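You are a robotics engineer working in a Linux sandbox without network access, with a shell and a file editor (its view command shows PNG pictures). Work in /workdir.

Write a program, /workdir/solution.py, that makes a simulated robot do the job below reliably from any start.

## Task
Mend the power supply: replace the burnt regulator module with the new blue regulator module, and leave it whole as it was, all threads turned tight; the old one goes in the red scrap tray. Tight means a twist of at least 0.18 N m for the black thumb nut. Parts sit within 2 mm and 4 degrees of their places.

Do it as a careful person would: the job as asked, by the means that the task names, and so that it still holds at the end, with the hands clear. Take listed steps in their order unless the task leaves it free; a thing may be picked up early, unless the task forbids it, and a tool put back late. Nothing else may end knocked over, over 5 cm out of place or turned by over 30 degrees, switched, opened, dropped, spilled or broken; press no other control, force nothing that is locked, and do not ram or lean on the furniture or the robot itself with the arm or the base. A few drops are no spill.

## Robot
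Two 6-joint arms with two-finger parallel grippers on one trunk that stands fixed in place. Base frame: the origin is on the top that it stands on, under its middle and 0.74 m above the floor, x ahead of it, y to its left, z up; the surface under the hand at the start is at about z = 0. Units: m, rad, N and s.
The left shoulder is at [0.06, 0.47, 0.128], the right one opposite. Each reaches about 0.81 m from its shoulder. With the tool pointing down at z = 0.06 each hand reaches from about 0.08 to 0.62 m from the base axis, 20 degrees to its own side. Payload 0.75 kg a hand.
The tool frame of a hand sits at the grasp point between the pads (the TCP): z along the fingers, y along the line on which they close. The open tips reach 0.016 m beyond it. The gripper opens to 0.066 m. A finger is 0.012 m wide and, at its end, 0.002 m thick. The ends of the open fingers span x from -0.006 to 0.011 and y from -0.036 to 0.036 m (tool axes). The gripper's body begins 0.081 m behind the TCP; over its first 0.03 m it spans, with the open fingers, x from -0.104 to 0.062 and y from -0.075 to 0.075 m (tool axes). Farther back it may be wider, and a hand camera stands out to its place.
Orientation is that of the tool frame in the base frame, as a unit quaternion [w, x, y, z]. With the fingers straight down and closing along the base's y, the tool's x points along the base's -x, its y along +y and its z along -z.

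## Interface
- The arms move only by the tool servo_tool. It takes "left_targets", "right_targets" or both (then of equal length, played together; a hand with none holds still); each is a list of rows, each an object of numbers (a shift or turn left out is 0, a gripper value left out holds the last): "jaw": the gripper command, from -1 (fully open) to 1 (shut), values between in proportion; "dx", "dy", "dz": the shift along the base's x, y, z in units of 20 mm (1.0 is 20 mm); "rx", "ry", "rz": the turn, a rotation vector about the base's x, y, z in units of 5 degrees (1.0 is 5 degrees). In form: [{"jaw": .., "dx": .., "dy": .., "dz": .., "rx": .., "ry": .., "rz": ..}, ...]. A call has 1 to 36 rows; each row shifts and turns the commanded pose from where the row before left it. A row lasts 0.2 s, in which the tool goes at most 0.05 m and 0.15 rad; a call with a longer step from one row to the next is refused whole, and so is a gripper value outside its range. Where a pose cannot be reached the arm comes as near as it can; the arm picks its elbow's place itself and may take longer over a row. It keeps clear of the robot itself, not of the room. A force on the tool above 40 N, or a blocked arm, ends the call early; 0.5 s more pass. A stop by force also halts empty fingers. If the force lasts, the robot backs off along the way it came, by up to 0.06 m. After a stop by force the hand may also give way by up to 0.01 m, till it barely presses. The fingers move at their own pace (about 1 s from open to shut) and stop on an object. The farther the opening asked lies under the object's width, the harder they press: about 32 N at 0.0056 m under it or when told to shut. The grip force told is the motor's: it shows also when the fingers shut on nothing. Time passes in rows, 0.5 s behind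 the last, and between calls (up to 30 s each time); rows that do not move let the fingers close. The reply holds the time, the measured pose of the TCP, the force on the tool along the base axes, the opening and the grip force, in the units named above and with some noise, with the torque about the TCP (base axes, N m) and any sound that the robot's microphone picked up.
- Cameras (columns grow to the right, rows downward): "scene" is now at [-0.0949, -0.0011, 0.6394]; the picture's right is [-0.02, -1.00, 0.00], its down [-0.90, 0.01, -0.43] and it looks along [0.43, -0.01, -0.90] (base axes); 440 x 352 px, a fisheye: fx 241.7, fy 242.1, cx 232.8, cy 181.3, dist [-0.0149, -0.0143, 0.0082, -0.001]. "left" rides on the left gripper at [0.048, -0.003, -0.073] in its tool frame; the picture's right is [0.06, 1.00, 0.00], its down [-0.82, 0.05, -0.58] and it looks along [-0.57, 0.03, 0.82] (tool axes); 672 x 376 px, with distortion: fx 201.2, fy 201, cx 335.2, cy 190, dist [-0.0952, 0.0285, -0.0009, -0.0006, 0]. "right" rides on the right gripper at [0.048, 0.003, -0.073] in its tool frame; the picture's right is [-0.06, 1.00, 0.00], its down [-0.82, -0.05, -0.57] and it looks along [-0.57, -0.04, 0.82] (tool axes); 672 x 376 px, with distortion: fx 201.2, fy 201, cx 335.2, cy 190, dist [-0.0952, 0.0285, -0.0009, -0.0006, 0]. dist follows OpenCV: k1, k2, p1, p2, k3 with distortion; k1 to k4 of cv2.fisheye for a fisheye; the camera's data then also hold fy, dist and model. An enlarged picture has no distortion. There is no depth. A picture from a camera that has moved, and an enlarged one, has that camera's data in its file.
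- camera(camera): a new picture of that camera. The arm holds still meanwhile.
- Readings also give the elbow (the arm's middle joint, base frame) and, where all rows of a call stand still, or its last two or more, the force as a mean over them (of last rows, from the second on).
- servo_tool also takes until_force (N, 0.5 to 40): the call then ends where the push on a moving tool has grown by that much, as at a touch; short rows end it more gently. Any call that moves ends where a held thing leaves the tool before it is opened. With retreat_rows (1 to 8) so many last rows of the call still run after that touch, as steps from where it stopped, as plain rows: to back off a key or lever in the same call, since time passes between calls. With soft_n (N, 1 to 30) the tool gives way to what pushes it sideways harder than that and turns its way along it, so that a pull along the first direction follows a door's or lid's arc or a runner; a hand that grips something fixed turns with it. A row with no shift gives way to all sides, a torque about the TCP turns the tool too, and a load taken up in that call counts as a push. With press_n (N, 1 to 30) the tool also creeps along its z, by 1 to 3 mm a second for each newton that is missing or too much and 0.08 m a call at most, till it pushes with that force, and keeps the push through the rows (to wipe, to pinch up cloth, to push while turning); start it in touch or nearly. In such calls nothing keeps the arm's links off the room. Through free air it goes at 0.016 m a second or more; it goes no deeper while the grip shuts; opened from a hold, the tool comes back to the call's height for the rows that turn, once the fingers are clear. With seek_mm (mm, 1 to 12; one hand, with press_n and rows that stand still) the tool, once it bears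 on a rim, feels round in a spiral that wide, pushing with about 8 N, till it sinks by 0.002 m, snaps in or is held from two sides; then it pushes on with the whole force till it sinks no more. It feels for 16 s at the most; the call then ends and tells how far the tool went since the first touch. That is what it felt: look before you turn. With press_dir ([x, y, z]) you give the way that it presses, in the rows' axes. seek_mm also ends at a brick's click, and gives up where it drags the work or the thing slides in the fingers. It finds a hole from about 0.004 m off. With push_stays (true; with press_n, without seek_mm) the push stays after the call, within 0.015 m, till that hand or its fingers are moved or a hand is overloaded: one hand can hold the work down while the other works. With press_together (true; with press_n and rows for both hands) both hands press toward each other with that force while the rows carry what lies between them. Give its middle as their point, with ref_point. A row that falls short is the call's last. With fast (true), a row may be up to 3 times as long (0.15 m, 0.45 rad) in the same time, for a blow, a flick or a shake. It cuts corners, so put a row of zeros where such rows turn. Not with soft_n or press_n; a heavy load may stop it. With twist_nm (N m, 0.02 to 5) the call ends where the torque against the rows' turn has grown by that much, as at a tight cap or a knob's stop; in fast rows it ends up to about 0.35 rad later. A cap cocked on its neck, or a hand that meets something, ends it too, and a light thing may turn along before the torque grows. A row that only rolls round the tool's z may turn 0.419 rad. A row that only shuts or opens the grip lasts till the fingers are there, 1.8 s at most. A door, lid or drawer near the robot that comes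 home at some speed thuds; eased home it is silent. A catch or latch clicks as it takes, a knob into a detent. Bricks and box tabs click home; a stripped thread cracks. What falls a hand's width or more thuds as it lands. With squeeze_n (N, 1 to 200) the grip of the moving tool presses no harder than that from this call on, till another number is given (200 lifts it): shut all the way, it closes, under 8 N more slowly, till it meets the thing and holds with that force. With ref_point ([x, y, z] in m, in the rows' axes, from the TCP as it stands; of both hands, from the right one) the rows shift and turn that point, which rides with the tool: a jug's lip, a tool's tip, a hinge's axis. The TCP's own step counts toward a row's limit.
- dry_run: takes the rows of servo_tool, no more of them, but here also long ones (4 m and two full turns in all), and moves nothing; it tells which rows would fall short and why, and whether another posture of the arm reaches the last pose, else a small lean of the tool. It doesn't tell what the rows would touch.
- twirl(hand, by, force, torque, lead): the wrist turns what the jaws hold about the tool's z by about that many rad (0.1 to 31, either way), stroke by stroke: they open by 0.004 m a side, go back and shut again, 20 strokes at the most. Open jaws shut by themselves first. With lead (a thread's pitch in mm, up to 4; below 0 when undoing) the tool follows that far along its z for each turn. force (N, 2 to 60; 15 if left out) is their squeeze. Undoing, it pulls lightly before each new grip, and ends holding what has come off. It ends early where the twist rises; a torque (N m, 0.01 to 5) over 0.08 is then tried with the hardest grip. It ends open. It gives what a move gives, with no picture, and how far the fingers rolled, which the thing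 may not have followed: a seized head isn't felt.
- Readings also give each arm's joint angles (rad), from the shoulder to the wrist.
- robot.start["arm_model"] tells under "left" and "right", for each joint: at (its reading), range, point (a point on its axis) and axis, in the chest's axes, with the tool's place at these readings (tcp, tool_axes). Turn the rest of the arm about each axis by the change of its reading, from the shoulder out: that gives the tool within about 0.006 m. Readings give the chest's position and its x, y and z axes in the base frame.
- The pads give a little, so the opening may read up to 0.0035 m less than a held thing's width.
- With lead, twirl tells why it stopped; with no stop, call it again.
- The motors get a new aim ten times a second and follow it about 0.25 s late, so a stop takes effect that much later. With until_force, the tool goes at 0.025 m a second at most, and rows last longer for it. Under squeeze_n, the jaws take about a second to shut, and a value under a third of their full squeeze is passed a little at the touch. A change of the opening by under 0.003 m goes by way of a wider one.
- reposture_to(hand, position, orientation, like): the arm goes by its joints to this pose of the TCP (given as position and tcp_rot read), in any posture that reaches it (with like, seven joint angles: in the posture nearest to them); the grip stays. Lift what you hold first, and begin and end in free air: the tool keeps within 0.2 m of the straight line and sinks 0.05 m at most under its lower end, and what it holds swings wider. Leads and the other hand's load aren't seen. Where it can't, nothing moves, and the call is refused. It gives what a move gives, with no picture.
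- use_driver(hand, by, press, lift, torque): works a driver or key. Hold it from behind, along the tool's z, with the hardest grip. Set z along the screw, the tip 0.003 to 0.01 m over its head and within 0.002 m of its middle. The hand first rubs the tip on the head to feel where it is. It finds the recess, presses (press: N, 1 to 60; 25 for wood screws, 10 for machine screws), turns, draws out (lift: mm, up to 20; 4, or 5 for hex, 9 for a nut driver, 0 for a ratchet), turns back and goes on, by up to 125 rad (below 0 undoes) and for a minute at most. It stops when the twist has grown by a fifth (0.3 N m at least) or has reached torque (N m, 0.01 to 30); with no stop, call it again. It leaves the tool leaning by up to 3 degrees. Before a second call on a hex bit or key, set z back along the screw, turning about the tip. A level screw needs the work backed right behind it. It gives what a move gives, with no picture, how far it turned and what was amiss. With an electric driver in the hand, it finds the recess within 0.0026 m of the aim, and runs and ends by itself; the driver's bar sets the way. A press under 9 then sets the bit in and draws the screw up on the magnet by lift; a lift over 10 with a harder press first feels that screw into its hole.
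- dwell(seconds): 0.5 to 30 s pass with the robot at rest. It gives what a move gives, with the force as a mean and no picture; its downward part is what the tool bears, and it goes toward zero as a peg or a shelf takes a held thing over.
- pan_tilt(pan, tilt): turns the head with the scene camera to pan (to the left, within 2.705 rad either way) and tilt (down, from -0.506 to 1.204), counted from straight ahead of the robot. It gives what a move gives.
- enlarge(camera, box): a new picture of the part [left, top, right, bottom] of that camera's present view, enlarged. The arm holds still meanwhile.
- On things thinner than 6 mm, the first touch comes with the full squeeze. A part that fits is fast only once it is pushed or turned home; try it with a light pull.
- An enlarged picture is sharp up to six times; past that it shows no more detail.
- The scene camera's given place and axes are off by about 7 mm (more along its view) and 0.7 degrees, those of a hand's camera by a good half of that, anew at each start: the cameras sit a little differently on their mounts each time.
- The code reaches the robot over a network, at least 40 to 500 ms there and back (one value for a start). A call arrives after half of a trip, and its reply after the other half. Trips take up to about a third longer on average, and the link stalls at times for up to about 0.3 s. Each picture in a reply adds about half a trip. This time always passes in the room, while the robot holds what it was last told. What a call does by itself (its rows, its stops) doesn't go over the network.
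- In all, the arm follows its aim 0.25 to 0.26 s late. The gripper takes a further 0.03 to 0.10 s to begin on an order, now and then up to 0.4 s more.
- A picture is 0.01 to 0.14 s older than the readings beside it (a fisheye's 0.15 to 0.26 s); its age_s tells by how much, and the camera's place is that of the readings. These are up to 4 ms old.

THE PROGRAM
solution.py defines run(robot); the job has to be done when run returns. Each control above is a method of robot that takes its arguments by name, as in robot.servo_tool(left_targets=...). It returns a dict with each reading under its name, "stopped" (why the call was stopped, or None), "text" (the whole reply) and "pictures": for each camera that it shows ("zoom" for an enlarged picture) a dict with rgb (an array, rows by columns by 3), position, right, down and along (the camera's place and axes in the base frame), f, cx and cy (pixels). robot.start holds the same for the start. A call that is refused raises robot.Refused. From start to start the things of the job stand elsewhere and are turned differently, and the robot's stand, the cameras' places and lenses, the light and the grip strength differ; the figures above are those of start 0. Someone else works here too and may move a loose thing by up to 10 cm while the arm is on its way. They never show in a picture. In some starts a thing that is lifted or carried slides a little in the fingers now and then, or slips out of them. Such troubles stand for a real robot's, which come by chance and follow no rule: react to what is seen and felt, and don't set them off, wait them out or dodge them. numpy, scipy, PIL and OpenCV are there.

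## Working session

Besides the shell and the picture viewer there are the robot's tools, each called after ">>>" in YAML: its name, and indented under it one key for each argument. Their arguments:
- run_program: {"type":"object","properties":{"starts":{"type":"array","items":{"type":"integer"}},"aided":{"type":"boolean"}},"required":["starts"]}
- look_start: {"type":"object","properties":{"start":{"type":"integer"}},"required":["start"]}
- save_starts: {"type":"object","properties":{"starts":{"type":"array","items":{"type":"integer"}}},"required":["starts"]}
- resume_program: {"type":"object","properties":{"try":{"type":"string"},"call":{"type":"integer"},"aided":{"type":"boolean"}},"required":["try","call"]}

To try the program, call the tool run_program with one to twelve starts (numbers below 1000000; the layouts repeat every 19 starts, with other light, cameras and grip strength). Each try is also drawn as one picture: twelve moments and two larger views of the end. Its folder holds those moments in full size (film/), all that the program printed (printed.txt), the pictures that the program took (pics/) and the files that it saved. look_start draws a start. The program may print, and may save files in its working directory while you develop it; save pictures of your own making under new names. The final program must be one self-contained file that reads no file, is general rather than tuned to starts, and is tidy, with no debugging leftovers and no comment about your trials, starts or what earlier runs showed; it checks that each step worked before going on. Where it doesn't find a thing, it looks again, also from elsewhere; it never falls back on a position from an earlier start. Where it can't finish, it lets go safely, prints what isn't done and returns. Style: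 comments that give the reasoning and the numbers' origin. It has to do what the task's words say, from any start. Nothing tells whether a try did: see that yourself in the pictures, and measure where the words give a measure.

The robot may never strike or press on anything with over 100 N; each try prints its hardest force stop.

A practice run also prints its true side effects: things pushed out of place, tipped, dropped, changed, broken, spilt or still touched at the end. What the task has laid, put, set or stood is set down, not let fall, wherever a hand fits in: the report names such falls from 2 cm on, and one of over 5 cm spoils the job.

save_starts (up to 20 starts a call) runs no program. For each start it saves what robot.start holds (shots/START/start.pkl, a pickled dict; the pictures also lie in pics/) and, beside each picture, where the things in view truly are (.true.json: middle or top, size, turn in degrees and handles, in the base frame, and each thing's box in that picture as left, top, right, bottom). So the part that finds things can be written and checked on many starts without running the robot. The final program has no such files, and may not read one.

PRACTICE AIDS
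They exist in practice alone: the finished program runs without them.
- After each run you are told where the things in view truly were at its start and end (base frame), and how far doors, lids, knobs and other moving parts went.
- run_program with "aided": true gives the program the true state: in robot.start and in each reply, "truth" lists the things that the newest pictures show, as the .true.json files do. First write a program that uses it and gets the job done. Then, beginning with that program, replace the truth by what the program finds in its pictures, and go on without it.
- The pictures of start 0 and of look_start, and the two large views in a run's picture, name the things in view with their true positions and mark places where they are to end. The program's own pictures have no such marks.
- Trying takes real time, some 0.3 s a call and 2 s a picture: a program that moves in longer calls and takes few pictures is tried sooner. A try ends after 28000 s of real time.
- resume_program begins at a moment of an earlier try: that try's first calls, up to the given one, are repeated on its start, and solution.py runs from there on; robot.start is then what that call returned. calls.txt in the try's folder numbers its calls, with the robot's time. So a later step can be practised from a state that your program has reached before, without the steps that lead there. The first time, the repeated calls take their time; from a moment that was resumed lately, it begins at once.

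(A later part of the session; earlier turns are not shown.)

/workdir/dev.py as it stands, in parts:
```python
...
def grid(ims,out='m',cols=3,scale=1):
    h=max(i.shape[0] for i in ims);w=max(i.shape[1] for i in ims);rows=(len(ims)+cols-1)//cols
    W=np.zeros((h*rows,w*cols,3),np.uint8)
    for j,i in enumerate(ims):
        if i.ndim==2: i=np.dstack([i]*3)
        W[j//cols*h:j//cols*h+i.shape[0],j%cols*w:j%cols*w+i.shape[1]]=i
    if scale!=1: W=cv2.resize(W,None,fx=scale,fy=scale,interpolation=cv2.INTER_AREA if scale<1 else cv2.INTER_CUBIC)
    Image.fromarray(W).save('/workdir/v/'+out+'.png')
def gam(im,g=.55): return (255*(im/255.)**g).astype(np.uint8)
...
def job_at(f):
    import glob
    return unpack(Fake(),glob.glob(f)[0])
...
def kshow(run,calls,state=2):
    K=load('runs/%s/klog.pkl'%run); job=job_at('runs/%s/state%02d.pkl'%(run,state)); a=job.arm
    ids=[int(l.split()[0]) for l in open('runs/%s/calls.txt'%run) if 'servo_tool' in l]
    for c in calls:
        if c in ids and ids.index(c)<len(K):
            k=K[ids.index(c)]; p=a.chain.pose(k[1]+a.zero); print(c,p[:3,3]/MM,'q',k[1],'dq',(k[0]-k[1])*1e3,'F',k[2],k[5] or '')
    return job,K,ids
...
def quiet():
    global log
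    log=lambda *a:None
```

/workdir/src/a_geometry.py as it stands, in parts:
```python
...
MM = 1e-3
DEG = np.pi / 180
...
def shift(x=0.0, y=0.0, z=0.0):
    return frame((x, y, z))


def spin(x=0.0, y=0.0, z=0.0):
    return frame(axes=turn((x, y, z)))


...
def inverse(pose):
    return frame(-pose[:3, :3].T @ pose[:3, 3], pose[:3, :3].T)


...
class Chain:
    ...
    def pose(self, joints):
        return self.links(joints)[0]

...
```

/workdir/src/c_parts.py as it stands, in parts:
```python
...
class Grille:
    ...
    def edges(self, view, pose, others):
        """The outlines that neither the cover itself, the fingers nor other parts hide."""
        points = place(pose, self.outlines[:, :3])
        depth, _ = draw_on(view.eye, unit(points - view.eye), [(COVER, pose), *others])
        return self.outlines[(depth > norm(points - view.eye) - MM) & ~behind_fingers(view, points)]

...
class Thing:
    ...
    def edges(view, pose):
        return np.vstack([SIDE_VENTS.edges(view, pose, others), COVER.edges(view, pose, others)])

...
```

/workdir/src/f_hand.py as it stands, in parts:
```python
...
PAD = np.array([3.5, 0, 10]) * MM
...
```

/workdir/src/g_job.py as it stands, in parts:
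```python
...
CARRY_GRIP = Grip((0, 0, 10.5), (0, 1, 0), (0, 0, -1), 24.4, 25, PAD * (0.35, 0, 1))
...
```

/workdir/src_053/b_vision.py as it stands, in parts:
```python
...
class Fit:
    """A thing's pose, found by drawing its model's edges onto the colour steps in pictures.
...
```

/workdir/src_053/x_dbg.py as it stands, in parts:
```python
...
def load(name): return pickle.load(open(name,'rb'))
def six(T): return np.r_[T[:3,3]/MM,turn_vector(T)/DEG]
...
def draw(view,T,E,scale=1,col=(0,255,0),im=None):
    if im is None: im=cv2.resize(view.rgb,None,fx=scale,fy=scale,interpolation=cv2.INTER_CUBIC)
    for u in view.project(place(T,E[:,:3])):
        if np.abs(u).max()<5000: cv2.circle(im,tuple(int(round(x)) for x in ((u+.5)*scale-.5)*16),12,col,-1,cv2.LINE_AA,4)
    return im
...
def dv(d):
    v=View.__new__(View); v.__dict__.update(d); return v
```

```bash
cd /workdir && sed -n 384,410p src/g_job.py; ./L 055_start34 | awk -F'[][]' '$2>=975 && $2<=1060' | cut -c1-190 | head -120
```

```text
    def reach_for_nut(self, nut, grip):
        """Bring the open fingers round a nut on its stud; returns the last joint's angle."""
        self.locate(self.cover)
        roll = min((1.0, -0.6, 2.4), key=lambda roll: self.cover_behind(self.upright(nut.pose[:3, 3], roll)))
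        nut.mount = inverse(self.cover.pose) @ self.spun(nut.pose, roll)
        self.record(self.cover, self.cover.pose)
        self.reach_for(nut, grip, self.cover)
        return roll

    def regrip_nut(self, nut, roll, grip=NUT_GRIP):
        """Open the fingers round a nut on its stud, roll them to an angle and centre them on it anew.

        Returns how high the nut stands over the cover.
        """
        arm, self.held = self.arm, None
        arm.jaws(grip.opening - 3 * MM)
        if not arm.anchored:
            arm.anchor()
        arm.roll_to(roll)
        view = self.look_at(nut, nut.pose, 8 * MM)
        leeway = (0.01, 0.01, 0.005, 0.005, 0.005, 0.001)
        fit = self.measure(nut, view, nut.pose, leeway) or best_of(
            self.measure(nut, view, shift(x, y) @ nut.pose, leeway) for x, y in itertools.product((-5 * MM, 0, 5 * MM), repeat=2))
        if not fit:
            raise Trouble("a thumb nut is not where it was")
        nut.pose, nut.mount[2, 3] = self.spun(fit.pose, roll), (inverse(self.cover.pose) @ fit.pose)[2, 3]
        log('nut', nut.mount[2, 3] / MM - 73, mmdeg(gap(nut.pose @ grip.pose, arm.pose)))  #D
[976] fit cover (312, 312, [-1.73, 2.14, -0. , 0.46, -0.22, -1.26]))
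[976] truth the cover [284.57 42.85 52.62] off [-0.43 -0.15 -0.38] yaw -90.0
[976] ===== 10 fasten the second nut 1822.3 cpu 230.5087
[976] travel 4 17 18
[979] fit a thumb nut 115 0.85 0.9 [ 0.07 0.2 0.09 -0.04 -0.05 -0.85]
[979] truth a thumb nut [239.91 159.85 6.65] off [-0.09 0.85 -0.35] yaw -143.0
[980] travel 3 11 1
[983] fit a thumb nut 87 0.69 0.71 [ 0.47 -0.94 -0.05 0.01 0. 4.42]
[983] truth a thumb nut [240.39 158.9 6.6 ] off [ 0.39 -0.1 -0.4 ] yaw -143.0
[988] at [-0.21 -0.58 7.71 -0.51 -0.34 -1.15]
[989] at [-0.4 -0.68 6.8 -0.56 -0.45 -1.56]
[990] at [-0.9 -0.89 5.5 -0.87 -0.29 -1.72]
[990] TROUBLE the fingers did not get round a thumb nut 6 ['on.py", line 2168, in <lambda>', '.py", line 2116, in fasten_nut', 'n.py", line 2097, in start_nut', 'lution.py", line 1400, in ta
[990] travel 4 14 10
[994] fit a thumb nut 124 0.87 0.9 [-0.61 0.78 0.09 -0.08 -0.02 2.74]
[994] truth a thumb nut [239.78 159.69 6.69] off [-0.22 0.69 -0.31] yaw -143.0
[995] travel 3 11 1
[998] fit a thumb nut 86 0.69 0.7 [ 0.56 -0.42 -0.01 0. -0.02 3.4 ]
[998] truth a thumb nut [240.34 159.27 6.68] off [ 0.34 0.27 -0.32] yaw -143.0
[1005] at [-0.22 0.06 5.02 -0.35 -0.27 -0.51]
[1006] at [-0.71 -0.04 3.31 -0.46 -0.47 -0.92]
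[1007] at [-0.91 -0.04 2.2 -0.46 -0.47 -1.17]
[1009] grasp a thumb nut 0.024 21.7
[1012] fit a thumb nut 30 0.3 0.84 [-1.11 -1.73 -2.95 2.75 0.41 -0.12]
[1012] fit a thumb nut 30 0.3 0.84 [-1.11 -1.73 -2.95 2.75 0.41 -0.12]
[1012] fit a thumb nut 22 0.22 0.83 [ 0.04 -2.31 -6.1 6.38 3.1 0.47]
[1012] fit a thumb nut 19 0.18 0.84 [-1.13 -1.04 -0.57 0.05 -1.22 -0.58]
[1012] fit a thumb nut 26 0.27 0.85 [-0.34 -2.96 0.3 1.52 0.17 0.68]
[1012] fit a thumb nut 34 0.32 0.85 [-0.65 -2.9 -1.98 6.46 3.55 0.22]
[1012] fit a thumb nut 26 0.24 0.85 [-0.29 -2.55 2.12 -2.09 -3.1 0.02]
[1012] fit a thumb nut 17 0.19 0.76 [-1.63 1.19 1.99 -0.88 -1.73 0.03]
[1012] fit a thumb nut 14 0.16 0.76 [-1.09 1.33 0.88 -3.03 -2.41 0.06]
[1012] fit a thumb nut 19 0.2 0.76 [-0.79 1.37 4.74 -1.02 -1.1 -0.14]
[1012] fit a thumb nut 19 0.19 0.83 [-0.5 -0.57 -3.53 0.71 0.55 0.06]
[1012] fit a thumb nut 24 0.24 0.83 [-0.61 -0.53 -5.24 4.43 1.93 0.05]
[1012] fit a thumb nut 22 0.21 0.84 [-0.75 -0.98 -1.44 -4.46 -3.29 0.29]
[1012] fit a thumb nut 9 0.1 0.76 [ 0.56 -1.5 1.37 -2.08 -3.18 -0.55]
[1012] fit a thumb nut 10 0.13 0.78 [ 1.03 -1.57 -0.21 -2.85 -2.32 0.05]
[1012] fit a thumb nut 11 0.11 0.68 [-0.17 0.97 -0.75 -0.37 1.21 -0.18]
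[1012] fit a thumb nut 15 0.15 0.68 [-0.2 2.09 5.91 -2.66 -1.61 0.24]
[1012] fit a thumb nut 16 0.2 0.71 [ 0.13 0.5 0.19 -0.25 -0.27 0.02]
[1012] fit a thumb nut 19 0.18 0.69 [ 1.14 -0.89 2.81 -6.97 -5.38 0.14]
[1012] travel 4 32 7
[1015] fit cover (195, 195, [ 0.74, -0.2 , -0.03, -0.27, 0.04, -0.02]))
[1015] truth the cover [285.35 42.9 52.59] off [ 0.35 -0.1 -0.41] yaw -90.0
[1018] stud 0.5417 [ 1.14 0.5 0. 0. -0. -0. ]
[1021] fit a thumb nut 17 0.18 0.8 [-0.25 -0.1 0.19 -3.56 -1.01 0.09]
[1021] fit a thumb nut 17 0.18 0.8 [-0.25 -0.1 0.19 -3.56 -1.01 0.09]
[1021] fit a thumb nut 19 0.21 0.8 [ 0.01 0.19 -0.76 -1.7 -0.72 -0.01]
[1021] fit a thumb nut 18 0.19 0.82 [-0.19 1.18 0.64 2.31 0.69 -0.19]
[1021] fit a thumb nut 26 0.28 0.73 [-0.86 -0.07 0.57 7.57 0.78 -0.16]
[1021] fit a thumb nut 17 0.22 0.75 [ 0.05 -2.2 1.39 0.82 -0.38 -0.1 ]
[1021] fit a thumb nut 20 0.21 0.69 [-0.98 -1.34 -0.78 -0.21 -0.29 0.65]
[1021] fit a thumb nut 17 0.17 0.79 [ 0.4 0.32 -3.25 1.32 0.23 0.22]
[1021] fit a thumb nut 17 0.2 0.71 [-0.63 -2.11 4.71 3.49 -0.13 0.12]
[1021] fit a thumb nut 48 0.42 0.88 [ 3.7 -1.9 -1.02 -5.46 -0.72 0.35]
[1021] fit a thumb nut 18 0.19 0.8 [-0.21 1.15 -3.38 -1.84 -0.96 -0. ]
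[1021] fit a thumb nut 21 0.23 0.78 [-0.51 -0.47 -1.18 -4.06 -1.01 0.01]
[1021] fit a thumb nut 20 0.19 0.84 [ 1.58 -1.02 2.69 -0.51 0.68 -0.16]
[1021] fit a thumb nut 20 0.21 0.71 [-0.19 1.35 -0.06 4.65 0.83 0.44]
[1021] fit a thumb nut 16 0.21 0.73 [-0.63 0.68 -0.46 -0.13 -0.61 -0.14]
[1021] fit a thumb nut 20 0.19 0.62 [ 0.16 -0.55 -0.74 -1.76 -0.22 0.3 ]
[1021] fit a thumb nut 24 0.23 0.62 [-0.95 0.36 2.04 2.62 -0.36 0.22]
[1021] fit a thumb nut 22 0.26 0.64 [-0.16 0.04 0.06 1.9 0.03 -0.04]
[1021] fit a thumb nut 28 0.27 0.62 [-0.33 1.37 2.54 5.54 1.19 -0.03]
[1021] TROUBLE a thumb nut sits badly in the fingers 5 ['on.py", line 2168, in <lambda>', '.py", line 2116, in fasten_nut', 'n.py", line 2109, in start_nut', 'tion.py", line 1474, in insert'
[1023] fit a thumb nut 12 0.13 0.81 [ 0.08 1.52 -1.43 2.43 0.36 -1.2 ]
[1023] fit a thumb nut 12 0.13 0.81 [ 0.08 1.52 -1.43 2.43 0.36 -1.2 ]
[1023] fit a thumb nut 18 0.22 0.8 [-0.41 0.19 -1.31 1.71 0.92 0.13]
[1023] fit a thumb nut 26 0.25 0.85 [ 1.37 1.33 1.12 -2.05 -0.12 -0.1 ]
[1023] fit a thumb nut 20 0.2 0.72 [-0.65 -1.82 2.48 4.2 1.43 0.11]
[1023] fit a thumb nut 15 0.18 0.75 [ 0.17 -2.16 1.2 0.04 -0.9 -0.23]
[1023] fit a thumb nut 20 0.2 0.7 [-1.05 0.48 -3.79 0.89 0.76 0.18]
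[1023] fit a thumb nut 19 0.18 0.8 [ 0.69 -0.64 -3.59 -2.63 0.38 0.71]
[1023] fit a thumb nut 22 0.26 0.71 [-0.43 -3.42 6.28 2.8 0.16 -0.07]
[1023] fit a thumb nut 52 0.46 0.89 [ 3.77 -2.33 -0.47 -4.77 -1.43 0.65]
[1023] fit a thumb nut 21 0.21 0.8 [-0.04 1.23 -2.76 -4.49 -1.33 0.13]
[1023] fit a thumb nut 16 0.18 0.78 [-0.95 2.23 -4.19 0.44 -0.87 -0.19]
[1023] fit a thumb nut 20 0.19 0.83 [ 1. 0.12 1.01 -0.14 0.76 -0.2 ]
[1023] fit a thumb nut 19 0.19 0.7 [-0.19 1.01 0.16 3.26 0.67 0.47]
[1023] fit a thumb nut 15 0.19 0.73 [-0.56 0.64 -0.3 0.13 -0.53 -0.13]
[1023] fit a thumb nut 20 0.2 0.61 [-0.36 -0.69 -0.19 -0.23 -0.71 0. ]
[1023] fit a thumb nut 20 0.19 0.64 [-0.09 1.49 -1.23 -1.8 -0.11 -0.14]
[1023] fit a thumb nut 23 0.28 0.63 [-0.12 -0.6 0.69 0.11 -0.29 -0.06]
[1023] fit a thumb nut 20 0.19 0.66 [-0.49 2.91 -0.37 1.61 2.55 -0.2 ]
[1023] in hand a thumb nut [-6.99 1.6 1.71 0.35 17.47 -1.74]
[1023] truth a thumb nut [288.11 103.75 107.31] off [-1.89 1.75 -1.69] yaw 10.0
[1023] travel 5 39 18
[1023] travel 5 39 18
[1027] fit a thumb nut 76 0.68 0.88 [-0.24 -3.43 -2.64 -4.67 -1.87 -0.03]
[1027] fit a thumb nut 76 0.68 0.88 [-0.24 -3.43 -2.64 -4.67 -1.87 -0.03]
[1027] fit a thumb nut 88 0.88 0.94 [-1.44 1.09 -1.77 -1.65 -0.95 -0.21]
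[1027] fit a thumb nut 62 0.56 0.88 [-0.56 -0.28 2.38 -8.8 -2.23 -0.35]
[1027] fit a thumb nut 89 0.88 0.94 [ -1.84 2.53 6.55 -11.19 -3.77 -0.44]
[1027] fit a thumb nut 86 0.9 0.93 [-1.42 1.05 2.8 -3.66 -1.81 0.18]
[1027] fit a thumb nut 46 0.42 0.91 [ -0.67 -1.89 0.62 -12.91 -4.03 -0.34]
[1027] fit a thumb nut 74 0.66 0.88 [-1.37 1.07 -4.18 -4.96 -1.89 -0.14]
[1027] fit a thumb nut 14 0.12 0.68 [ 0.48 -0.42 -0.8 1.67 -0.37 0.16]
[1027] fit a thumb nut 45 0.42 0.83 [-0.27 -1.49 -3.5 -4.69 -1.53 -0.66]
[1027] fit a thumb nut 72 0.64 0.88 [-1.8 2.61 1.49 -5.1 -2.1 -0.11]
[1027] fit a thumb nut 72 0.63 0.87 [-1.47 2.14 -1.72 2.17 0.27 -0. ]
[1027] fit a thumb nut 49 0.46 0.85 [-0.85 -1.27 1.09 -4.65 -1.89 -0.41]
[1027] fit a thumb nut 83 0.85 0.94 [ -0.43 -2.82 2.88 -10.01 -3.61 -0.17]
[1027] fit a thumb nut 89 0.88 0.94 [-0.62 -2.08 0.68 0.17 -0.74 -0.13]
[1027] fit a thumb nut 28 0.29 0.81 [ 0.73 -2.67 -3.44 -2.02 -0.77 -0.1 ]
[1027] fit a thumb nut 43 0.37 0.81 [-0.41 -0.44 -0.14 8.23 3.31 0.13]
[1027] fit a thumb nut 85 0.83 0.94 [-0.79 -1.52 5.6 -1.32 -0.52 0.5 ]
[1027] fit a thumb nut 33 0.33 0.81 [ 0.4 -2.78 0.4 -2.62 -0.48 0.07]
[1027] in hand a thumb nut [-2.53 0.28 0.91 0.1 3.63 -1.38]
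[1027] truth a thumb nut [136.59 98.67 28.6 ] off [ 0.59 -1.33 -1.4 ] yaw -164.0
[1029] down [-0.19 -0.01 6.81 -0.07 0.06 0.18] [-1.2 5.5 0.5] 0.0
[1030] down [-0.08 -0.81 5.5 -0.23 0.04 0.18] [-0.6 -0.9 3.2] 0.0
[1031] down [ 0.13 -0.82 3.49 -0.21 -0.12 0.19] [ 0.4 -2. 2.7] 0.0
[1032] down [-0.17 0.08 0.58 0.19 -0.01 -0.22] [-0.4 0.2 1.9] 0.0
[1033] down [ 0.24 -0.23 -1.33 0.19 -0.01 0.03] [-1.8 -0.1 3.4] 0.0
[1034] down [ 0.34 -0.53 -1.53 0.03 -0.02 0.11] [0.3 0.2 9.3] 5.3185
[1034] truth a thumb nut [140. 100. 6.52] off [ 1. 0. -0.48] yaw -164.0
[1036] travel 1 6 3
[1040] fit a thumb nut 92 0.86 0.92 [-0.58 0.89 -0. -0.01 0. 1.04]
[1040] truth a thumb nut [139.42 100.89 6.52] off [ 0.42 0.89 -0.48] yaw -164.0
```

```bash
cd /workdir && cat dev.py | head -90; cat src/b_vision.py | sed -n 1,272p
```

```text
import glob
for f in sorted(glob.glob('/workdir/src/[a-w]_*.py'))+['/workdir/src/x_dbg.py','/workdir/src/x_run.py']: exec(compile(open(f).read(),f,'exec'))
def grid(ims,out='m',cols=3,scale=1):
    h=max(i.shape[0] for i in ims);w=max(i.shape[1] for i in ims);rows=(len(ims)+cols-1)//cols
    W=np.zeros((h*rows,w*cols,3),np.uint8)
    for j,i in enumerate(ims):
        if i.ndim==2: i=np.dstack([i]*3)
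        W[j//cols*h:j//cols*h+i.shape[0],j%cols*w:j%cols*w+i.shape[1]]=i
    if scale!=1: W=cv2.resize(W,None,fx=scale,fy=scale,interpolation=cv2.INTER_AREA if scale<1 else cv2.INTER_CUBIC)
    Image.fromarray(W).save('/workdir/v/'+out+'.png')
def gam(im,g=.55): return (255*(im/255.)**g).astype(np.uint8)
def tri(V,pts,F=np.eye(4),cols=3,w=672,h=378):
    "triangulate montage pixel coordinates; result in frame F (mm) and ray misses"
    A=np.zeros((3,3));b=np.zeros(3);R=[]
    for x,y in pts:
        v=V[int(y//h)*cols+int(x//w)]; r=unit(v.pose[:3,:3]@np.r_[(np.array([x%w,y%h])-v.centre)/v.f,1]); P=np.eye(3)-np.outer(r,r); A+=P;b+=P@v.eye;R.append((P,v.eye))
    p=np.linalg.solve(A,b); return place(inverse(F),p)/MM, round(max(norm(P@(p-e)) for P,e in R)/MM,2)
def dimfit(make,dims,views,pose,fixed=(),reaches=(2,1.5,1,.6,.4,.4),nuis=(.3*MM,.1*DEG)):
    "fit a Solid's dimensions (dict, mm), its pose and small per-view corrections"
    names=[k for k in dims if k not in fixed]; n=len(names); P=[np.eye(4)]*len(views); X=np.zeros((len(views),6)); d0=dict(dims)
    for reach in reaches:
        S=make(**dims); G=[(make(**{**dims,k:dims[k]+1e-3}).samples[:,:3]-S.samples[:,:3])/1e-3 for k in names]
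        idx={tuple(np.round(s,9)):i for i,s in enumerate(S.samples)}
        N=n+6+6*len(views); H=np.zeros((N,N)); b=np.zeros(N); tot=m=0
        for j,v in enumerate(views):
            T=pose@nudge(X[j]); E=S.edges(v,T)
            if not len(E): continue
            I=[idx[tuple(np.round(e[:6],9))] for e in E]
            span=max(2.5,reach*MM*v.f/norm(T[:3,3]-v.eye)); im=cv2.GaussianBlur(tone(v.rgb),(0,0),max(.7,span/10))
            px,ac,wh,st=find_steps(v,im,moved(T,E),span); w=st/(1+(wh/(span/2))**2)**2; k=np.arange(len(E)),w.argmax(1); miss,w=wh[k],w[k]
            loc=(place(T,E[:,:3])-v.eye)@v.pose[:3,:3]; sl=v.f/loc[:,2:]*np.c_[ac,-(ac*loc[:,:2]).sum(1)/loc[:,2]]@v.pose[:3,:3].T@T[:3,:3]
            J=np.zeros((len(E),N)); J[:,:n]=np.array([(sl*g[I]).sum(1) for g in G]).T; J6=np.c_[sl,np.cross(E[:,:3],sl)]; J[:,n:n+6]=J6; J[:,n+6+6*j:n+12+6*j]=J6
            H+=J.T@(J*w[:,None]); b+=J.T@(w*miss); tot+=len(E); m+=((abs(miss)<1.5)&(w>.1)).sum()
        pr=np.r_[np.full(n,1/2**2),[1/.005**2]*3,[1/.05**2]*3,np.tile([1/nuis[0]**2]*3+[1/nuis[1]**2]*3,len(views))]*4
        b[n+6:]-=pr[n+6:]*X.ravel(); x=np.linalg.solve(H+np.diag(pr),b)
        dims={**dims,**{k:dims[k]+x[i] for i,k in enumerate(names)}}; pose=pose@nudge(x[n:n+6]); X+=x[n+6:].reshape(-1,6)
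    sd=np.sqrt(np.diag(np.linalg.inv(H+np.diag(pr))))
    print(m,tot,six(pose)); print(', '.join('%s=%.1f%s'%(k,dims[k],'?' if sd[i]>.3 else '') for i,k in enumerate(names)))
    return dims,pose,[pose@nudge(x) for x in X]
def colours(S,views,poses):
    out={}
    for v,T in zip(views,poses):
        u=np.mgrid[4:668:5,4:374:5].reshape(2,-1).T; r=unit(np.c_[(u-v.centre)/v.f,np.ones(len(u))]@v.pose[:3,:3].T); d,c=S.cast(T,v.eye,r)
        ok=~behind_fingers(v,v.eye+r*.2)
        for k,p in zip(np.round(c[ok]).astype(int),v.rgb[u[ok,1],u[ok,0]]): out.setdefault(tuple(map(int,k)),[]).append(p)
    for k,p in sorted(out.items(),key=lambda a:-len(a[1]))[:26]: print(k,len(p),np.median(p,0))
class Fake:
    start={}; n=0
def job_at(f):
    import glob
    return unpack(Fake(),glob.glob(f)[0])
def mapimg(job,extra=(),scale=4):
    h=np.clip(job.bench.heights/.12,0,1); im=np.dstack([(255*(1-h)).astype(np.uint8)]*3); im=cv2.resize(im,None,fx=scale,fy=scale,interpolation=0)
    px=lambda P:(((P-Bench.CORNER)[:,1::-1]/Bench.CELL+.5)*scale).astype(np.int32)
    for t in job.things:
        if t.pose is not None: cv2.polylines(im,[cv2.convexHull(px(place(t.pose,t.solid.corners)))],True,(255,0,0))
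    for P,c in extra:
        for u in px(P): cv2.circle(im,tuple(map(int,u)),1,c,-1)
    return im[::-1,::-1].copy()
def view_from(job,png,opening):
    import json,glob
    png=glob.glob(png)[0]; d=json.load(open(png[:-3]+'json')); d['rgb']=np.array(Image.open(png).convert('RGB')); a=job.arm
    tool=camera_pose(d)@inverse(a.told_mount); z=a.zero; a.zero=z*0; q=a.posture(tool,-1); a.zero=z; T=a.chain.pose(q+z)
    return View(d,T@a.mount,T,q,opening)
def kshow(run,calls,state=2):
    K=load('runs/%s/klog.pkl'%run); job=job_at('runs/%s/state%02d.pkl'%(run,state)); a=job.arm
    ids=[int(l.split()[0]) for l in open('runs/%s/calls.txt'%run) if 'servo_tool' in l]
    for c in calls:
        if c in ids and ids.index(c)<len(K):
            k=K[ids.index(c)]; p=a.chain.pose(k[1]+a.zero); print(c,p[:3,3]/MM,'q',k[1],'dq',(k[0]-k[1])*1e3,'F',k[2],k[5] or '')
    return job,K,ids
def fallen_job(run,n,state=5,thing='cover'):
    job=job_at('runs/%s/state%02d.pkl'%(run,state)); job.old_heights=job.bench.heights.copy(); S=load('runs/%s/survey%d.pkl'%(run,n))
    job.bench.heights=S['heights']; job.views=[dv(v) for v in S['views']]; job.head=dv(S['head']); t=getattr(job,thing); t.mount=t.pose=None; t.fallen=True
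    return job
def quiet():
    global log
    log=lambda *a:None

# ---------------------------------------------------------------- pictures

def camera_pose(picture):
    return frame(picture["position"], square([picture[k] for k in ("right", "down", "along")]))


def tone(rgb):
    """Log colours: a step in them does not depend on how bright the light is."""
    return np.log(np.asarray(rgb, np.float32) + 12)


def tint(rgb):
    """Log colours as brightness, blueness and greenness."""
    return tone(rgb) @ np.array([[1 / 3, -1, -0.5], [1 / 3, 0, 1], [1 / 3, 1, -0.5]], np.float32)


class View:
    """An enlarged (so undistorted) picture and the pose of its camera."""

    def __init__(self, picture, pose, tool=None, joints=None, opening=None):
        self.rgb, self.f = picture["rgb"], picture["f"]
        self.centre = np.array([picture["cx"], picture["cy"]])
        self.pose, self.tool, self.joints, self.opening = pose, tool, joints, opening
        self.eye = pose[:3, 3]

    def project(self, points):
        local = (np.asarray(points) - self.eye) @ self.pose[:3, :3]
        return self.f * local[..., :2] / np.maximum(local[..., 2:], 1e-3) + self.centre

    def shows(self, pixels):
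        return ((pixels > 3) & (pixels < np.array(self.rgb.shape[1::-1]) - 4)).all(-1)

    def rays(self, pixels):
        return unit(np.insert((pixels - self.centre) / self.f, 2, 1, -1) @ self.pose[:3, :3].T)

    def beside_mat(self):
        """The picture's tints less the mat's, whatever the light and the camera; NaN on the fingers."""
        image, hidden = tint(cv2.GaussianBlur(self.rgb, (0, 0), 0.7)), finger_mask(self)
        bluish = (image[..., 1] > 0.13) & (image[..., 1] < 0.5) & (image[..., 0] > 3.8) & ~hidden
        image -= np.median(image[bluish], 0) if bluish.mean() > 0.02 else tint(TABLE)
        image[hidden] = np.nan
        return image

    def flatten(self, plane, half, cell, image=None):
        """The picture as it lies on the x-y plane of a frame: columns along x, rows along y."""
        x, y = np.meshgrid(*(np.arange(-round(h / cell), round(h / cell) + 1) * cell for h in half))
        pixels = self.project(place(plane, np.dstack([x, y, 0 * x]))).astype(np.float32)
        image = self.rgb if image is None else image
        blur = 0.4 * cell * self.f / norm(plane[:3, 3] - self.eye)
        if blur > 0.5:
            image = cv2.GaussianBlur(image, (0, 0), blur)
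        return cv2.remap(image, pixels[..., 0], pixels[..., 1], cv2.INTER_LINEAR)


# A model of a thing's edges is an array with a row for each sample: its point, the edge's
# direction, the direction to the inner side, and the step in log colour towards that side
# (zeros: any step).
DARKER, LIGHTER, ANY = (-1, -1, -1), (1, 1, 1), (0, 0, 0)


def edge(start, end, inward, step=ANY, spacing=2 * MM):
    start, end = np.array(start, float), np.array(end, float)
    length = norm(end - start)
    count = max(1, round(length / spacing))
    trim = min(0.6 * MM / length, 0.2)  # corners are blurred
    parts = trim + (1 - 2 * trim) * (np.arange(count) + 0.5) / count
    rest = np.tile([*unit(end - start), *inward, *step], (count, 1))
    return np.c_[start + parts[:, None] * (end - start), rest]


def outline(corners, step=ANY, spacing=2 * MM):
    corners = np.array(corners, float)
    middle = corners.mean(0)
    return np.vstack([edge(a, b, unit(middle - (a + b) / 2), step, spacing)
                      for a, b in zip(corners, np.roll(corners, -1, 0))])


def rectangle(x0, x1, y0, y1, z):
    return np.array([[x0, y0, z], [x1, y0, z], [x1, y1, z], [x0, y1, z]])


def ring(centre, radius, step=ANY, count=24):
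    angles = np.arange(count) * 2 * np.pi / count
    out = np.c_[np.cos(angles), np.sin(angles), 0 * angles]
    return np.c_[centre + radius * out, np.cross([0, 0, 1], out), -out, np.tile(step, (count, 1))]


def moved(pose, edges):
    axes = pose[:3, :3].T
    return np.c_[place(pose, edges[:, :3]), edges[:, 3:6] @ axes, edges[:, 6:9] @ axes, edges[:, 9:]]


TABLE = (92, 112, 128)  # the mat's colour; the other colours are given as they look beside it


def prism(polygon, low, high, colour, axis=2):
    """A convex part: a polygon drawn out along an axis (all in mm)."""
    return [np.insert(np.array(polygon, float), axis, level, 1) * MM for level in (low, high)] + [colour]


def box(x0, x1, y0, y1, z0, z1, colour):
    return prism([(x0, y0), (x1, y0), (x1, y1), (x0, y1)], z0, z1, colour)


def rod(a, b, radius, low, high, colour, sides=16, axis=2):
    angles = np.arange(sides) * 2 * np.pi / sides
    return prism(np.c_[a + radius * np.sin(angles), b + radius * np.cos(angles)], low, high, colour, axis)


class Solid:
    """A thing's shape and colours, as convex parts that rays can be cast at."""

    def __init__(self, *parts, spacing=2.3 * MM):
        planes, colours, samples, self.firsts = [], [], [], []
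        for bottom, top, colour in parts:
            middle = (bottom.mean(0) + top.mean(0)) / 2
            sides = list(zip(bottom, np.roll(bottom, -1, 0), top, np.roll(top, -1, 0)))
            self.firsts.append(len(planes))
            for a, b, c, *_ in [bottom, top] + sides:
                normal = unit(np.cross(b - a, c - a) * 1e6)
                normal *= np.sign(normal @ (a - middle))
                planes.append([*normal, normal @ a])
                colours.append(colour)
            for a, b, c, d in sides:
                samples += [edge(*ends, (0, 0, 0), spacing=spacing)[:, :6] for ends in ((a, b), (c, d), (a, c))
                            if norm(ends[0] - ends[1]) > 0.5 * MM]
        self.parts, self.planes, self.colours = parts, np.array(planes, np.float32), np.array(colours, float)
        self.owners = np.searchsorted(self.firsts, np.arange(len(planes)), "right") - 1
        self.samples = np.vstack(samples)
        self.corners = np.vstack([np.vstack(part[:2]) for part in parts])
        self.middle = (self.corners.min(0) + self.corners.max(0)) / 2

    def cast(self, pose, eye, rays):
        """How far each ray (base frame) goes till it hits, and the colour there, lit from above."""
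        normals = self.planes[:, :3]
        slope = (rays @ pose[:3, :3]).astype(np.float32) @ normals.T + np.float32(1e-12)
        reach = (self.planes[:, 3] - normals @ place(inverse(pose), eye).astype(np.float32)) / slope
        entering = np.where(slope < 0, reach, -np.inf)
        near = np.maximum.reduceat(entering, self.firsts, 1)
        far = np.minimum.reduceat(np.where(slope > 0, reach, np.inf), self.firsts, 1)
        depths = np.where((near < far) & (near > 0), near, np.inf)
        depth = depths.min(1)
        face = ((entering == depth[:, None]) & (self.owners == depths.argmin(1)[:, None])).argmax(1)
        light = 0.55 + 0.45 * np.maximum(normals[face] @ pose[2, :3], -0.5)
        return depth, np.where(np.isfinite(depth)[:, None], self.colours[face] * light[:, None], TABLE)

    def edges(self, view, pose, others=()):
        """The edges that show as a step of colour; others are (solid, pose) pairs near by."""
        points, along = place(pose, self.samples[:, :3]), self.samples[:, 3:] @ pose[:3, :3].T
        keep = np.flatnonzero(view.shows(view.project(points)) & ~behind_fingers(view, points))
        sight = points[keep] - view.eye
        distance, across = norm(sight), unit(np.cross(sight, along[keep]))
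        step = across * np.maximum(0.2 * MM, 1.5 * distance / view.f)[:, None]
        rays = unit(np.r_[sight + step, sight - step])
        depth, colour = draw_on(view.eye, rays, [(self, pose), *others])
        change = np.subtract(*np.split(tone(colour), 2))
        shown = np.abs(np.minimum(*np.split(depth, 2)) - distance) < MM + 4 * norm(step)
        shown &= (norm(change) > 0.3) & (norm(np.cross(unit(sight), along[keep])) > 0.3)
        return np.c_[self.samples[keep], across @ pose[:3, :3], change][shown]


def draw_on(eye, rays, solids):
    """The depth and colour that rays meet among some (solid, pose) pairs."""
    depths, colours = map(np.array, zip(*(solid.cast(pose, eye, rays) for solid, pose in solids)))
    return depths.min(0), colours[depths.argmin(0), np.arange(len(rays))]


def find_steps(view, image, edges, reach):
    """Colour steps across each sample (given in the base frame), within reach pixels of it."""
    pixels = view.project(edges[:, :3])
    along = unit(view.project(edges[:, :3] + 1e-4 * edges[:, 3:6]) - pixels)
    across = np.c_[-along[:, 1], along[:, 0]]
    inward = view.project(edges[:, :3] + 1e-4 * edges[:, 6:9]) - pixels
    across *= np.where((inward * across).sum(1) < 0, -1, 1)[:, None]
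    stride = max(1.0, reach / 10)
    count = int(np.ceil(reach / stride)) + 2
    offsets = np.arange(-count, count + 1) * stride
    profile = 0
    for side in (-1.5, 0, 1.5):
        grid = pixels[:, None] + offsets[:, None] * across[:, None] + side * stride * along[:, None]
        grid = grid.astype(np.float32)
        profile += cv2.remap(image, grid[..., 0], grid[..., 1], cv2.INTER_LINEAR,
                             borderMode=cv2.BORDER_REPLICATE) / 3
    slope = profile[:, 2:] - profile[:, :-2]
    wanted = edges[:, 9:]
    score = np.where(wanted.any(1)[:, None], np.einsum("nkc,nc->nk", slope, unit(wanted)), norm(slope))
    before, at, after = score[:, :-2], score[:, 1:-1], score[:, 2:]
    peak = (at >= before) & (at > after) & (at > 0.04) & view.shows(pixels)[:, None]
    where = offsets[2:-2] + stride * 0.5 * (before - after) / np.minimum(before - 2 * at + after, -1e-6)
    return pixels, across, np.where(peak, where, 0), np.where(peak, np.minimum(at / 0.25, 1), 0)


class Fit:
    """A thing's pose, found by drawing its model's edges onto the colour steps in pictures.

    model(view, pose) gives the edges that should show. The search narrows through the given
    reaches (m); leeway (m and rad, along the given axes) ties the pose softly to the guess.
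    """

    def __init__(self, views, guess, model, reaches, leeway=(0.02,) * 3 + (0.2,) * 3, axes=np.eye(3)):
        turned = np.kron(np.eye(2), axes.T @ guess[:3, :3])
        pose, tie = guess, turned.T @ np.diag(1 / np.square(leeway)) @ turned
        for reach in reaches:
            found = []
            for view in views:
                edges = model(view, pose)
                if len(edges):
                    span = max(2.5, reach * view.f / norm(place(pose, edges[:, :3].mean(0)) - view.eye))
                    image = cv2.GaussianBlur(tone(view.rgb), (0, 0), max(0.7, span / 10))
                    found.append((view, edges, span, *find_steps(view, image, moved(pose, edges), span)))
            for narrowing in (1.5, 2.5, 4, 5):
                self.stiffness, pull = np.zeros((6, 6)), np.zeros(6)
                self.matched = self.expected = 0
                for view, edges, span, pixels, across, where, strength in found:
                    width = max(0.6, span / narrowing)
                    local = (place(pose, edges[:, :3]) - view.eye) @ view.pose[:3, :3]
                    now = view.f * local[:, :2] / local[:, 2:] + view.centre
                    misses = where - ((now - pixels) * across).sum(1)[:, None]
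                    weights = strength / (1 + (misses / width) ** 2) ** 2
                    best = np.arange(len(edges)), weights.argmax(1)
                    miss, weight = misses[best], weights[best]
                    slope = view.f / local[:, 2:] * np.c_[across, -(across * local[:, :2]).sum(1) / local[:, 2]]
                    slope = slope @ view.pose[:3, :3].T @ pose[:3, :3]
                    slope = np.c_[slope, np.cross(edges[:, :3], slope)] / width
                    self.stiffness += slope.T @ (slope * weight[:, None])
                    pull += slope.T @ (weight * miss) / width
                    self.matched += int(((np.abs(miss) < 0.7 * span) & (strength[best] > 0.2)).sum())
                    self.expected += int(view.shows(pixels).sum())
                # Neighbouring samples err alike, so together they count as ten at the most.
                back, hold = inverse(pose) @ guess, tie * max(1, self.matched / 10)
                pull += hold @ np.r_[back[:3, 3], turn_vector(back)]
                pose = pose @ nudge(np.linalg.solve(self.stiffness + hold, pull))
        self.pose, self.views = pose, views
        self.share = self.matched / max(self.expected, 1)


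def finger_edges(opening):
    """The outline of both fingertips in the tool frame, as measured in the hand's pictures."""
    edges = []
    for side in (-1, 1):
        near, far, far_back, outer, outer_back = (
            (x * MM, side * (opening / 2 + y * MM), z * MM) for x, y, z in
            ((8.4, 0, 16.4), (-1.4, -0.13, 16.1), (-8.9, 1.96, -5), (8.3, 1.5, 16.85), (12.7, 11.15, -5)))
        edges += [edge(near, far, (0, side, 0), DARKER, 0.8 * MM),
                  edge(far, far_back, (0, side, 0), DARKER, 1.5 * MM),
                  edge(near, outer, (0, 0, -1), DARKER, 0.5 * MM),
                  edge(outer, outer_back, (0, 0, -1), DARKER, 1.5 * MM)]
    return np.vstack(edges)


def finger_corners(opening, side):
    """Corners of a hull round one finger (mm), from its tip back to the gripper's body."""
    corners = [(x, y, 17) for x in (-2, 9) for y in (-0.3, 2)]
    corners += [(x, y, z) for z, xs, ys in ((-5, (-9.5, 13.5), (1, 12)), (-45, (-22, 22), (4, 32)))
                for x in xs for y in ys]
    return (np.array(corners) * MM + (0, opening / 2, 0)) * (1, side, 1)


def finger_mask(view):
    """The pixels that a finger hides, or nearly hides, from a hand's camera."""
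    mask = np.zeros(view.rgb.shape[:2], np.uint8)
    for side in (-1, 1) if view.tool is not None else ():
        corners = view.project(place(view.tool, finger_corners(view.opening, side)))
        cv2.fillConvexPoly(mask, cv2.convexHull(np.clip(corners, -9000, 9000).astype(np.int32)), 1)
    return cv2.dilate(mask, np.ones((9, 9), np.uint8)) > 0


def behind_fingers(view, points):
    mask = finger_mask(view)
    column, row = np.clip(view.project(points), 0, np.array(mask.shape[::-1]) - 1).astype(int).T
    return mask[row, column]
```

```bash
cd /workdir && cat > t50.py <<'E'
from dev import *
quiet()
job=job_at('runs/055_start34/state10.pkl'); nut=job.nuts[1]
ims=[]
for n in (1012,1021,1023,1027):
    d=load('runs/055_start34/v%04d.pkl'%n); v=dv(d['view'])
    res=[]
    base=v.tool@inverse(CARRY_GRIP.pose)
    for x,y,z,sw in itertools.product((-6,-3,0,3,6),(0,),(-3,0,3,6),(-12,0,12)):
        sl=shift(*PAD)@shift(x*MM,y*MM,z*MM)@spin(y=sw*DEG)@shift(*-PAD)
        f=Fit([v],v.tool@sl@inverse(CARRY_GRIP.pose),lambda view,pose:nut.solid.edges(view,pose,[]),np.array([4,2.5,1.5,.8,.5])*MM,(8*MM,2*MM,8*MM,3*DEG,10*DEG,3*DEG),v.tool[:3,:3])
        res.append((f.share,(x,y,z,sw),f))
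    res.sort(key=lambda r:-r[0])
    print(n,'assumed',six(inverse(v.tool)@d['pose']@CARRY_GRIP.pose))
    for s,st,f in res[:6]: print('  ',round(s,2),f.matched,st,six(inverse(v.tool)@f.pose@CARRY_GRIP.pose))
    f=res[0][2]; ims.append(gam(draw(v,f.pose,nut.solid.edges(v,f.pose),col=(255,0,0))))
grid(ims,cols=2)
E
python3 t50.py
```

```text
1012 assumed [-2.7   2.28  2.55 -1.53  2.98 -1.04]
   0.78 79 (0, 0, 3, 12) [-1.82  0.   -0.6  -0.68  6.35  0.58]
   0.78 70 (3, 0, 0, 0) [-0.86  0.19  0.62  0.19 -0.54  0.23]
   0.78 73 (-6, 0, 3, 0) [-3.53  0.15  3.87 -0.04  0.57  0.06]
   0.78 73 (-6, 0, 6, 0) [-3.53  0.15  3.89 -0.11  0.59  0.01]
   0.77 79 (0, 0, -3, 0) [-1.99 -0.01 -0.18 -0.9   5.83  0.42]
   0.77 72 (-3, 0, 6, 0) [-3.55  0.14  3.93 -0.2   0.6   0.07]
1021 assumed [-2.38  5.07 -0.56  0.2   4.21 -1.27]
   0.9 89 (-3, 0, -3, 12) [-1.18  0.25 -0.72  0.15  3.85  0.35]
   0.88 82 (-3, 0, 0, 12) [-1.05  0.18 -0.38 -0.12  2.53  0.94]
   0.88 82 (0, 0, -3, 0) [-0.98  0.18 -0.3  -0.21  1.97  0.92]
   0.88 81 (-3, 0, -3, 0) [-1.01  0.21 -0.18 -0.14  1.8   0.64]
   0.88 81 (-3, 0, 0, 0) [-1.04  0.23 -0.09 -0.14  1.71  0.51]
   0.87 83 (0, 0, 0, 12) [-1.    0.23 -0.58  0.08  2.8   0.86]
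1023 assumed [-1.73  4.34  0.89 -0.15 -1.92  0.03]
   0.86 79 (3, 0, 0, 12) [ 0.62 -0.09 -4.28 -0.77  7.03 -0.02]
   0.81 77 (-3, 0, 0, 12) [-1.13  0.01 -0.37 -0.68  2.85  1.14]
   0.8 73 (-3, 0, -3, 0) [-1.06 -0.18  0.05 -1.52  1.52  0.38]
   0.8 73 (-3, 0, 3, 0) [-1.12 -0.24  0.34 -1.59  1.05  0.39]
   0.8 76 (-3, 0, 3, 12) [-1.14  0.02 -0.32 -0.65  2.74  1.09]
   0.8 76 (0, 0, 0, 12) [-1.12  0.02 -0.37 -0.67  2.81  1.09]
1027 assumed [-7.67  0.25  4.61 -0.23 12.47 -1.66]
   0.89 79 (6, 0, -3, 0) [-0.37  0.12 -0.84 -0.15  0.47  0.07]
   0.88 83 (-6, 0, 6, 0) [-3.45  0.19  3.48  0.37 -0.03  0.03]
   0.88 83 (-3, 0, 6, 0) [-3.38  0.18  3.25  0.29  0.31  0.01]
   0.88 84 (-6, 0, 0, 0) [-3.16  0.16  2.6  -0.17  1.11  0.02]
   0.87 83 (-6, 0, 6, 12) [-2.68  0.09  1.27 -0.41  3.31  0.23]
   0.87 83 (-3, 0, 0, 0) [-2.77  0.1   1.54 -0.51  2.92  0.31]
```

View /workdir/v/m.png

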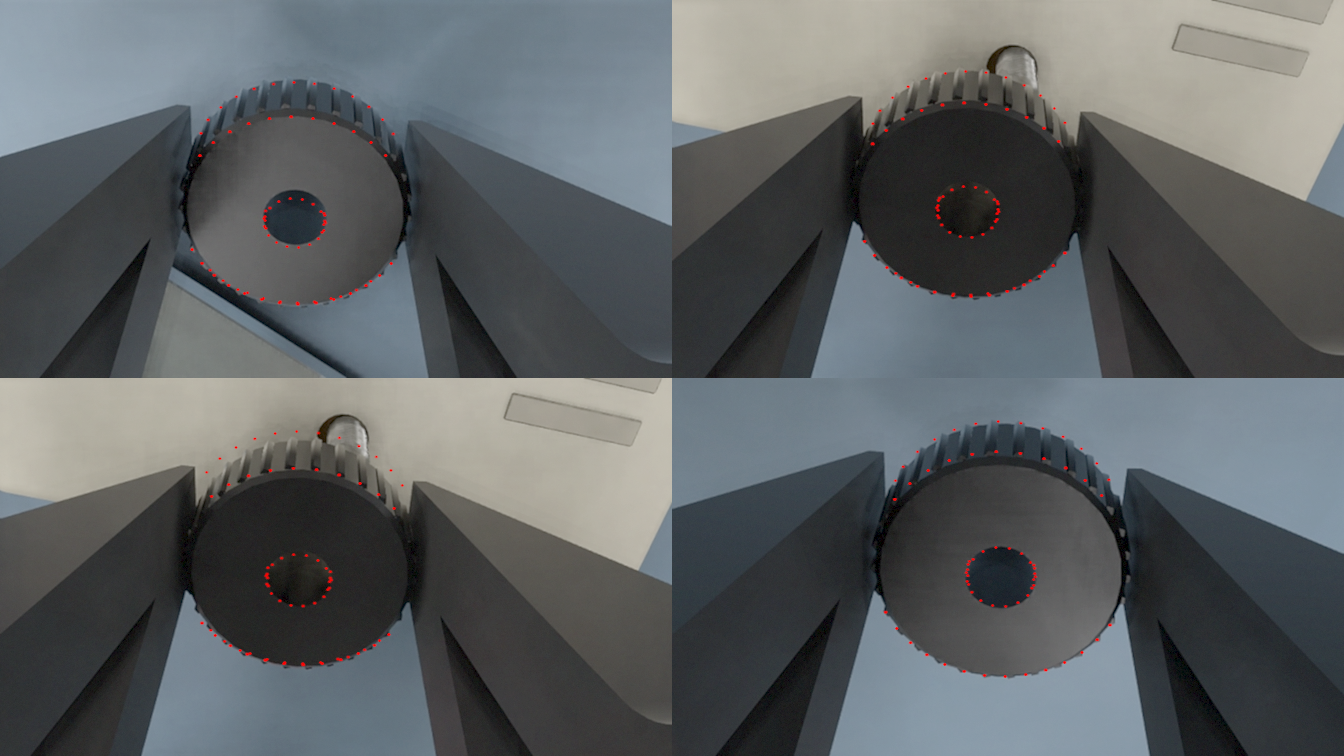

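```bash
cd /workdir && python3 - <<'E'
from dev import *
kshow('055_start34',range(984,1012),10)
E
sed -n 1005,1012p runs/055_start34/calls.txt
```

```text
984 [241.8  158.68  38.23] q [ 1.04  0.19  2.   -0.01  0.95  0.08] dq [-3.63 -5.42 -1.91  2.67  0.32 -6.42] F [-1.9  2.4  0.3] 
985 [241.6  158.88  38.03] q [ 1.04  0.19  2.   -0.01  0.95  0.08] dq [-1.69 -6.57 -1.43  7.77 -2.39 -9.89] F [ 0.7 -1.1  2.7] 
986 [239.1  158.56  37.14] q [1.05 0.19 2.   0.   0.95 0.07] dq [-2.42 -6.07 -5.77 -1.7  -1.21 -2.95] F [-1.   0.   0.9] 
987 [240.8  158.17  36.93] q [ 1.05  0.19  2.   -0.01  0.94  0.07] dq [ -3.5   -7.19 -12.22   1.18   1.42  -0.76] F [-1.1  3.8  0.4] 
988 [240.94 157.36  28.29] q [ 1.05  0.21  2.02 -0.01  0.9   0.06] dq [ -1.42  16.27   0.06   2.66 -15.25  12.78] F [-5.6  9.2 16.3] 
989 [240.75 157.26  27.38] q [ 1.05  0.21  2.02 -0.01  0.9   0.05] dq [ -2.6   21.7    0.72   3.99 -19.56  17.93] F [-7.  12.5 21.1] 
990 [240.26 157.05  26.08] q [ 1.05  0.21  2.03 -0.    0.89  0.04] dq [ -5.21  27.27  -0.53   1.4  -20.67  26.08] F [-9.5 16.1 23.9] 
991 [236.62 166.65  69.76] q [ 1.04 -0.07  2.27 -0.    0.59 -0.08] dq [-2.24 -5.33  4.48 -3.06 -4.54  1.33] F [ 0.7 -0.6  3.1] 
992 [236.12 166.76  68.25] q [ 1.04 -0.07  2.27 -0.    0.59 -0.08] dq [-4.78 -9.81  4.98  1.49 -5.89 -4.54] F [0.3 0.9 2. ] 
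993 [236.02 166.76  68.15] q [ 1.04 -0.07  2.27 -0.01  0.59 -0.08] dq [-5.09 -9.88  4.65  1.68 -5.49 -4.99] F [-0.2  0.5  1.8] 
995 [235.82 166.85  67.85] q [ 1.04 -0.07  2.27 -0.    0.6  -0.08] dq [ -5.01 -10.82   5.08   0.32  -7.02  -4.99] F [0.2 0.1 1.2] 
996 [241.33 159.02  56.61] q [ 1.04  0.15  1.98 -0.01  1.    0.  ] dq [-1.89 -3.84  0.93  2.16 -2.42 -2.37] F [ 1.3 -1.2  3.5] 
997 [241.23 159.22  56.31] q [ 1.05  0.15  1.98 -0.01  1.    0.01] dq [-2.26 -5.3   1.81  3.03 -4.6  -5.93] F [-0.1 -1.5  3.5] 
999 [241.39 157.08  40.45] q [ 1.05  0.19  1.99 -0.    0.96  0.06] dq [-2.09 -8.85  6.46  2.92 -4.29 -1.31] F [ 1.2 -1.5  3.4] 
1000 [240.29 158.97  38.44] q [ 1.04  0.19  2.   -0.    0.95  0.06] dq [-1.84 -9.17  0.76 -0.82 -0.9  -1.97] F [ 0.9 -1.9  1.8] 
1001 [241.6  159.58  37.93] q [ 1.04  0.19  2.   -0.01  0.95  0.06] dq [ -1.73 -10.38   0.41   6.49  -1.98  -8.7 ] F [ 0.4 -0.9  1.5] 
1002 [240.1  158.87  37.44] q [ 1.04  0.19  2.01 -0.    0.94  0.06] dq [-0.86 -9.02 -3.53  0.49  1.54 -4.13] F [-1.6  0.9  0.3] 
1003 [240.7  158.68  37.94] q [ 1.05  0.19  2.   -0.01  0.95  0.06] dq [ 0.4  -9.54 -8.    0.69 -1.64 -0.64] F [-1.3  3.4  0.6] 
1004 [241.3  158.48  37.93] q [ 1.05  0.19  2.   -0.01  0.95  0.06] dq [-0.76 -9.56 -8.4   5.38 -0.08 -3.79] F [-2.   4.5 -0.2] 
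1005 [240.86 158.35  25.68] q [ 1.05  0.21  2.02 -0.01  0.9   0.05] dq [  1.27   7.2    4.07   3.56 -13.26   1.62] F [-2.5  6.2 12.9] 
1006 [240.36 158.25  23.96] q [ 1.05  0.21  2.03 -0.01  0.89  0.05] dq [ -1.23  12.22   1.91   6.29 -12.65   8.55] F [-4.3  8.8 16.2] 
1007 [240.17 158.25  22.86] q [ 1.05  0.21  2.03 -0.01  0.88  0.04] dq [ -5.7   16.59   3.34   6.29 -18.38  12.52] F [-6.4 11.4 20.1] 
1008 [240.07 158.25  22.66] q [ 1.05  0.21  2.03 -0.01  0.88  0.04] dq [ -5.56   2.74   0.72   5.45 -14.15  13.17] F [-5.8  9.7 15.7] 
1009 [236.66 156.44  20.15] q [ 1.06  0.22  2.03 -0.    0.88  0.05] dq [-13.65  -4.38   0.94  -0.67 -11.36   8.93] F [-8.3  7.1  8.2] 
1010 [236.07 157.19  45.57] q [ 1.06  0.17  2.01 -0.    0.95  0.05] dq [ -1.66 -32.65 -12.31   1.22   1.87  -2.12] F [ 0.1  0.  -4.1] 
1011 [236.26 156.89  45.97] q [ 1.06  0.17  2.01 -0.    0.95  0.05] dq [ -1.59 -32.89 -10.36   1.21   0.15  -2.04] F [ 0.9  0.3 -4.2] 
1005 1871.2 s servo_tool
1006 1872.6 s servo_tool
1007 1874.0 s servo_tool
1008 1875.1 s servo_tool
1009 1876.7 s servo_tool
1010 1879.0 s servo_tool
1011 1880.0 s servo_tool
1012 1880.4 s enlarge
```

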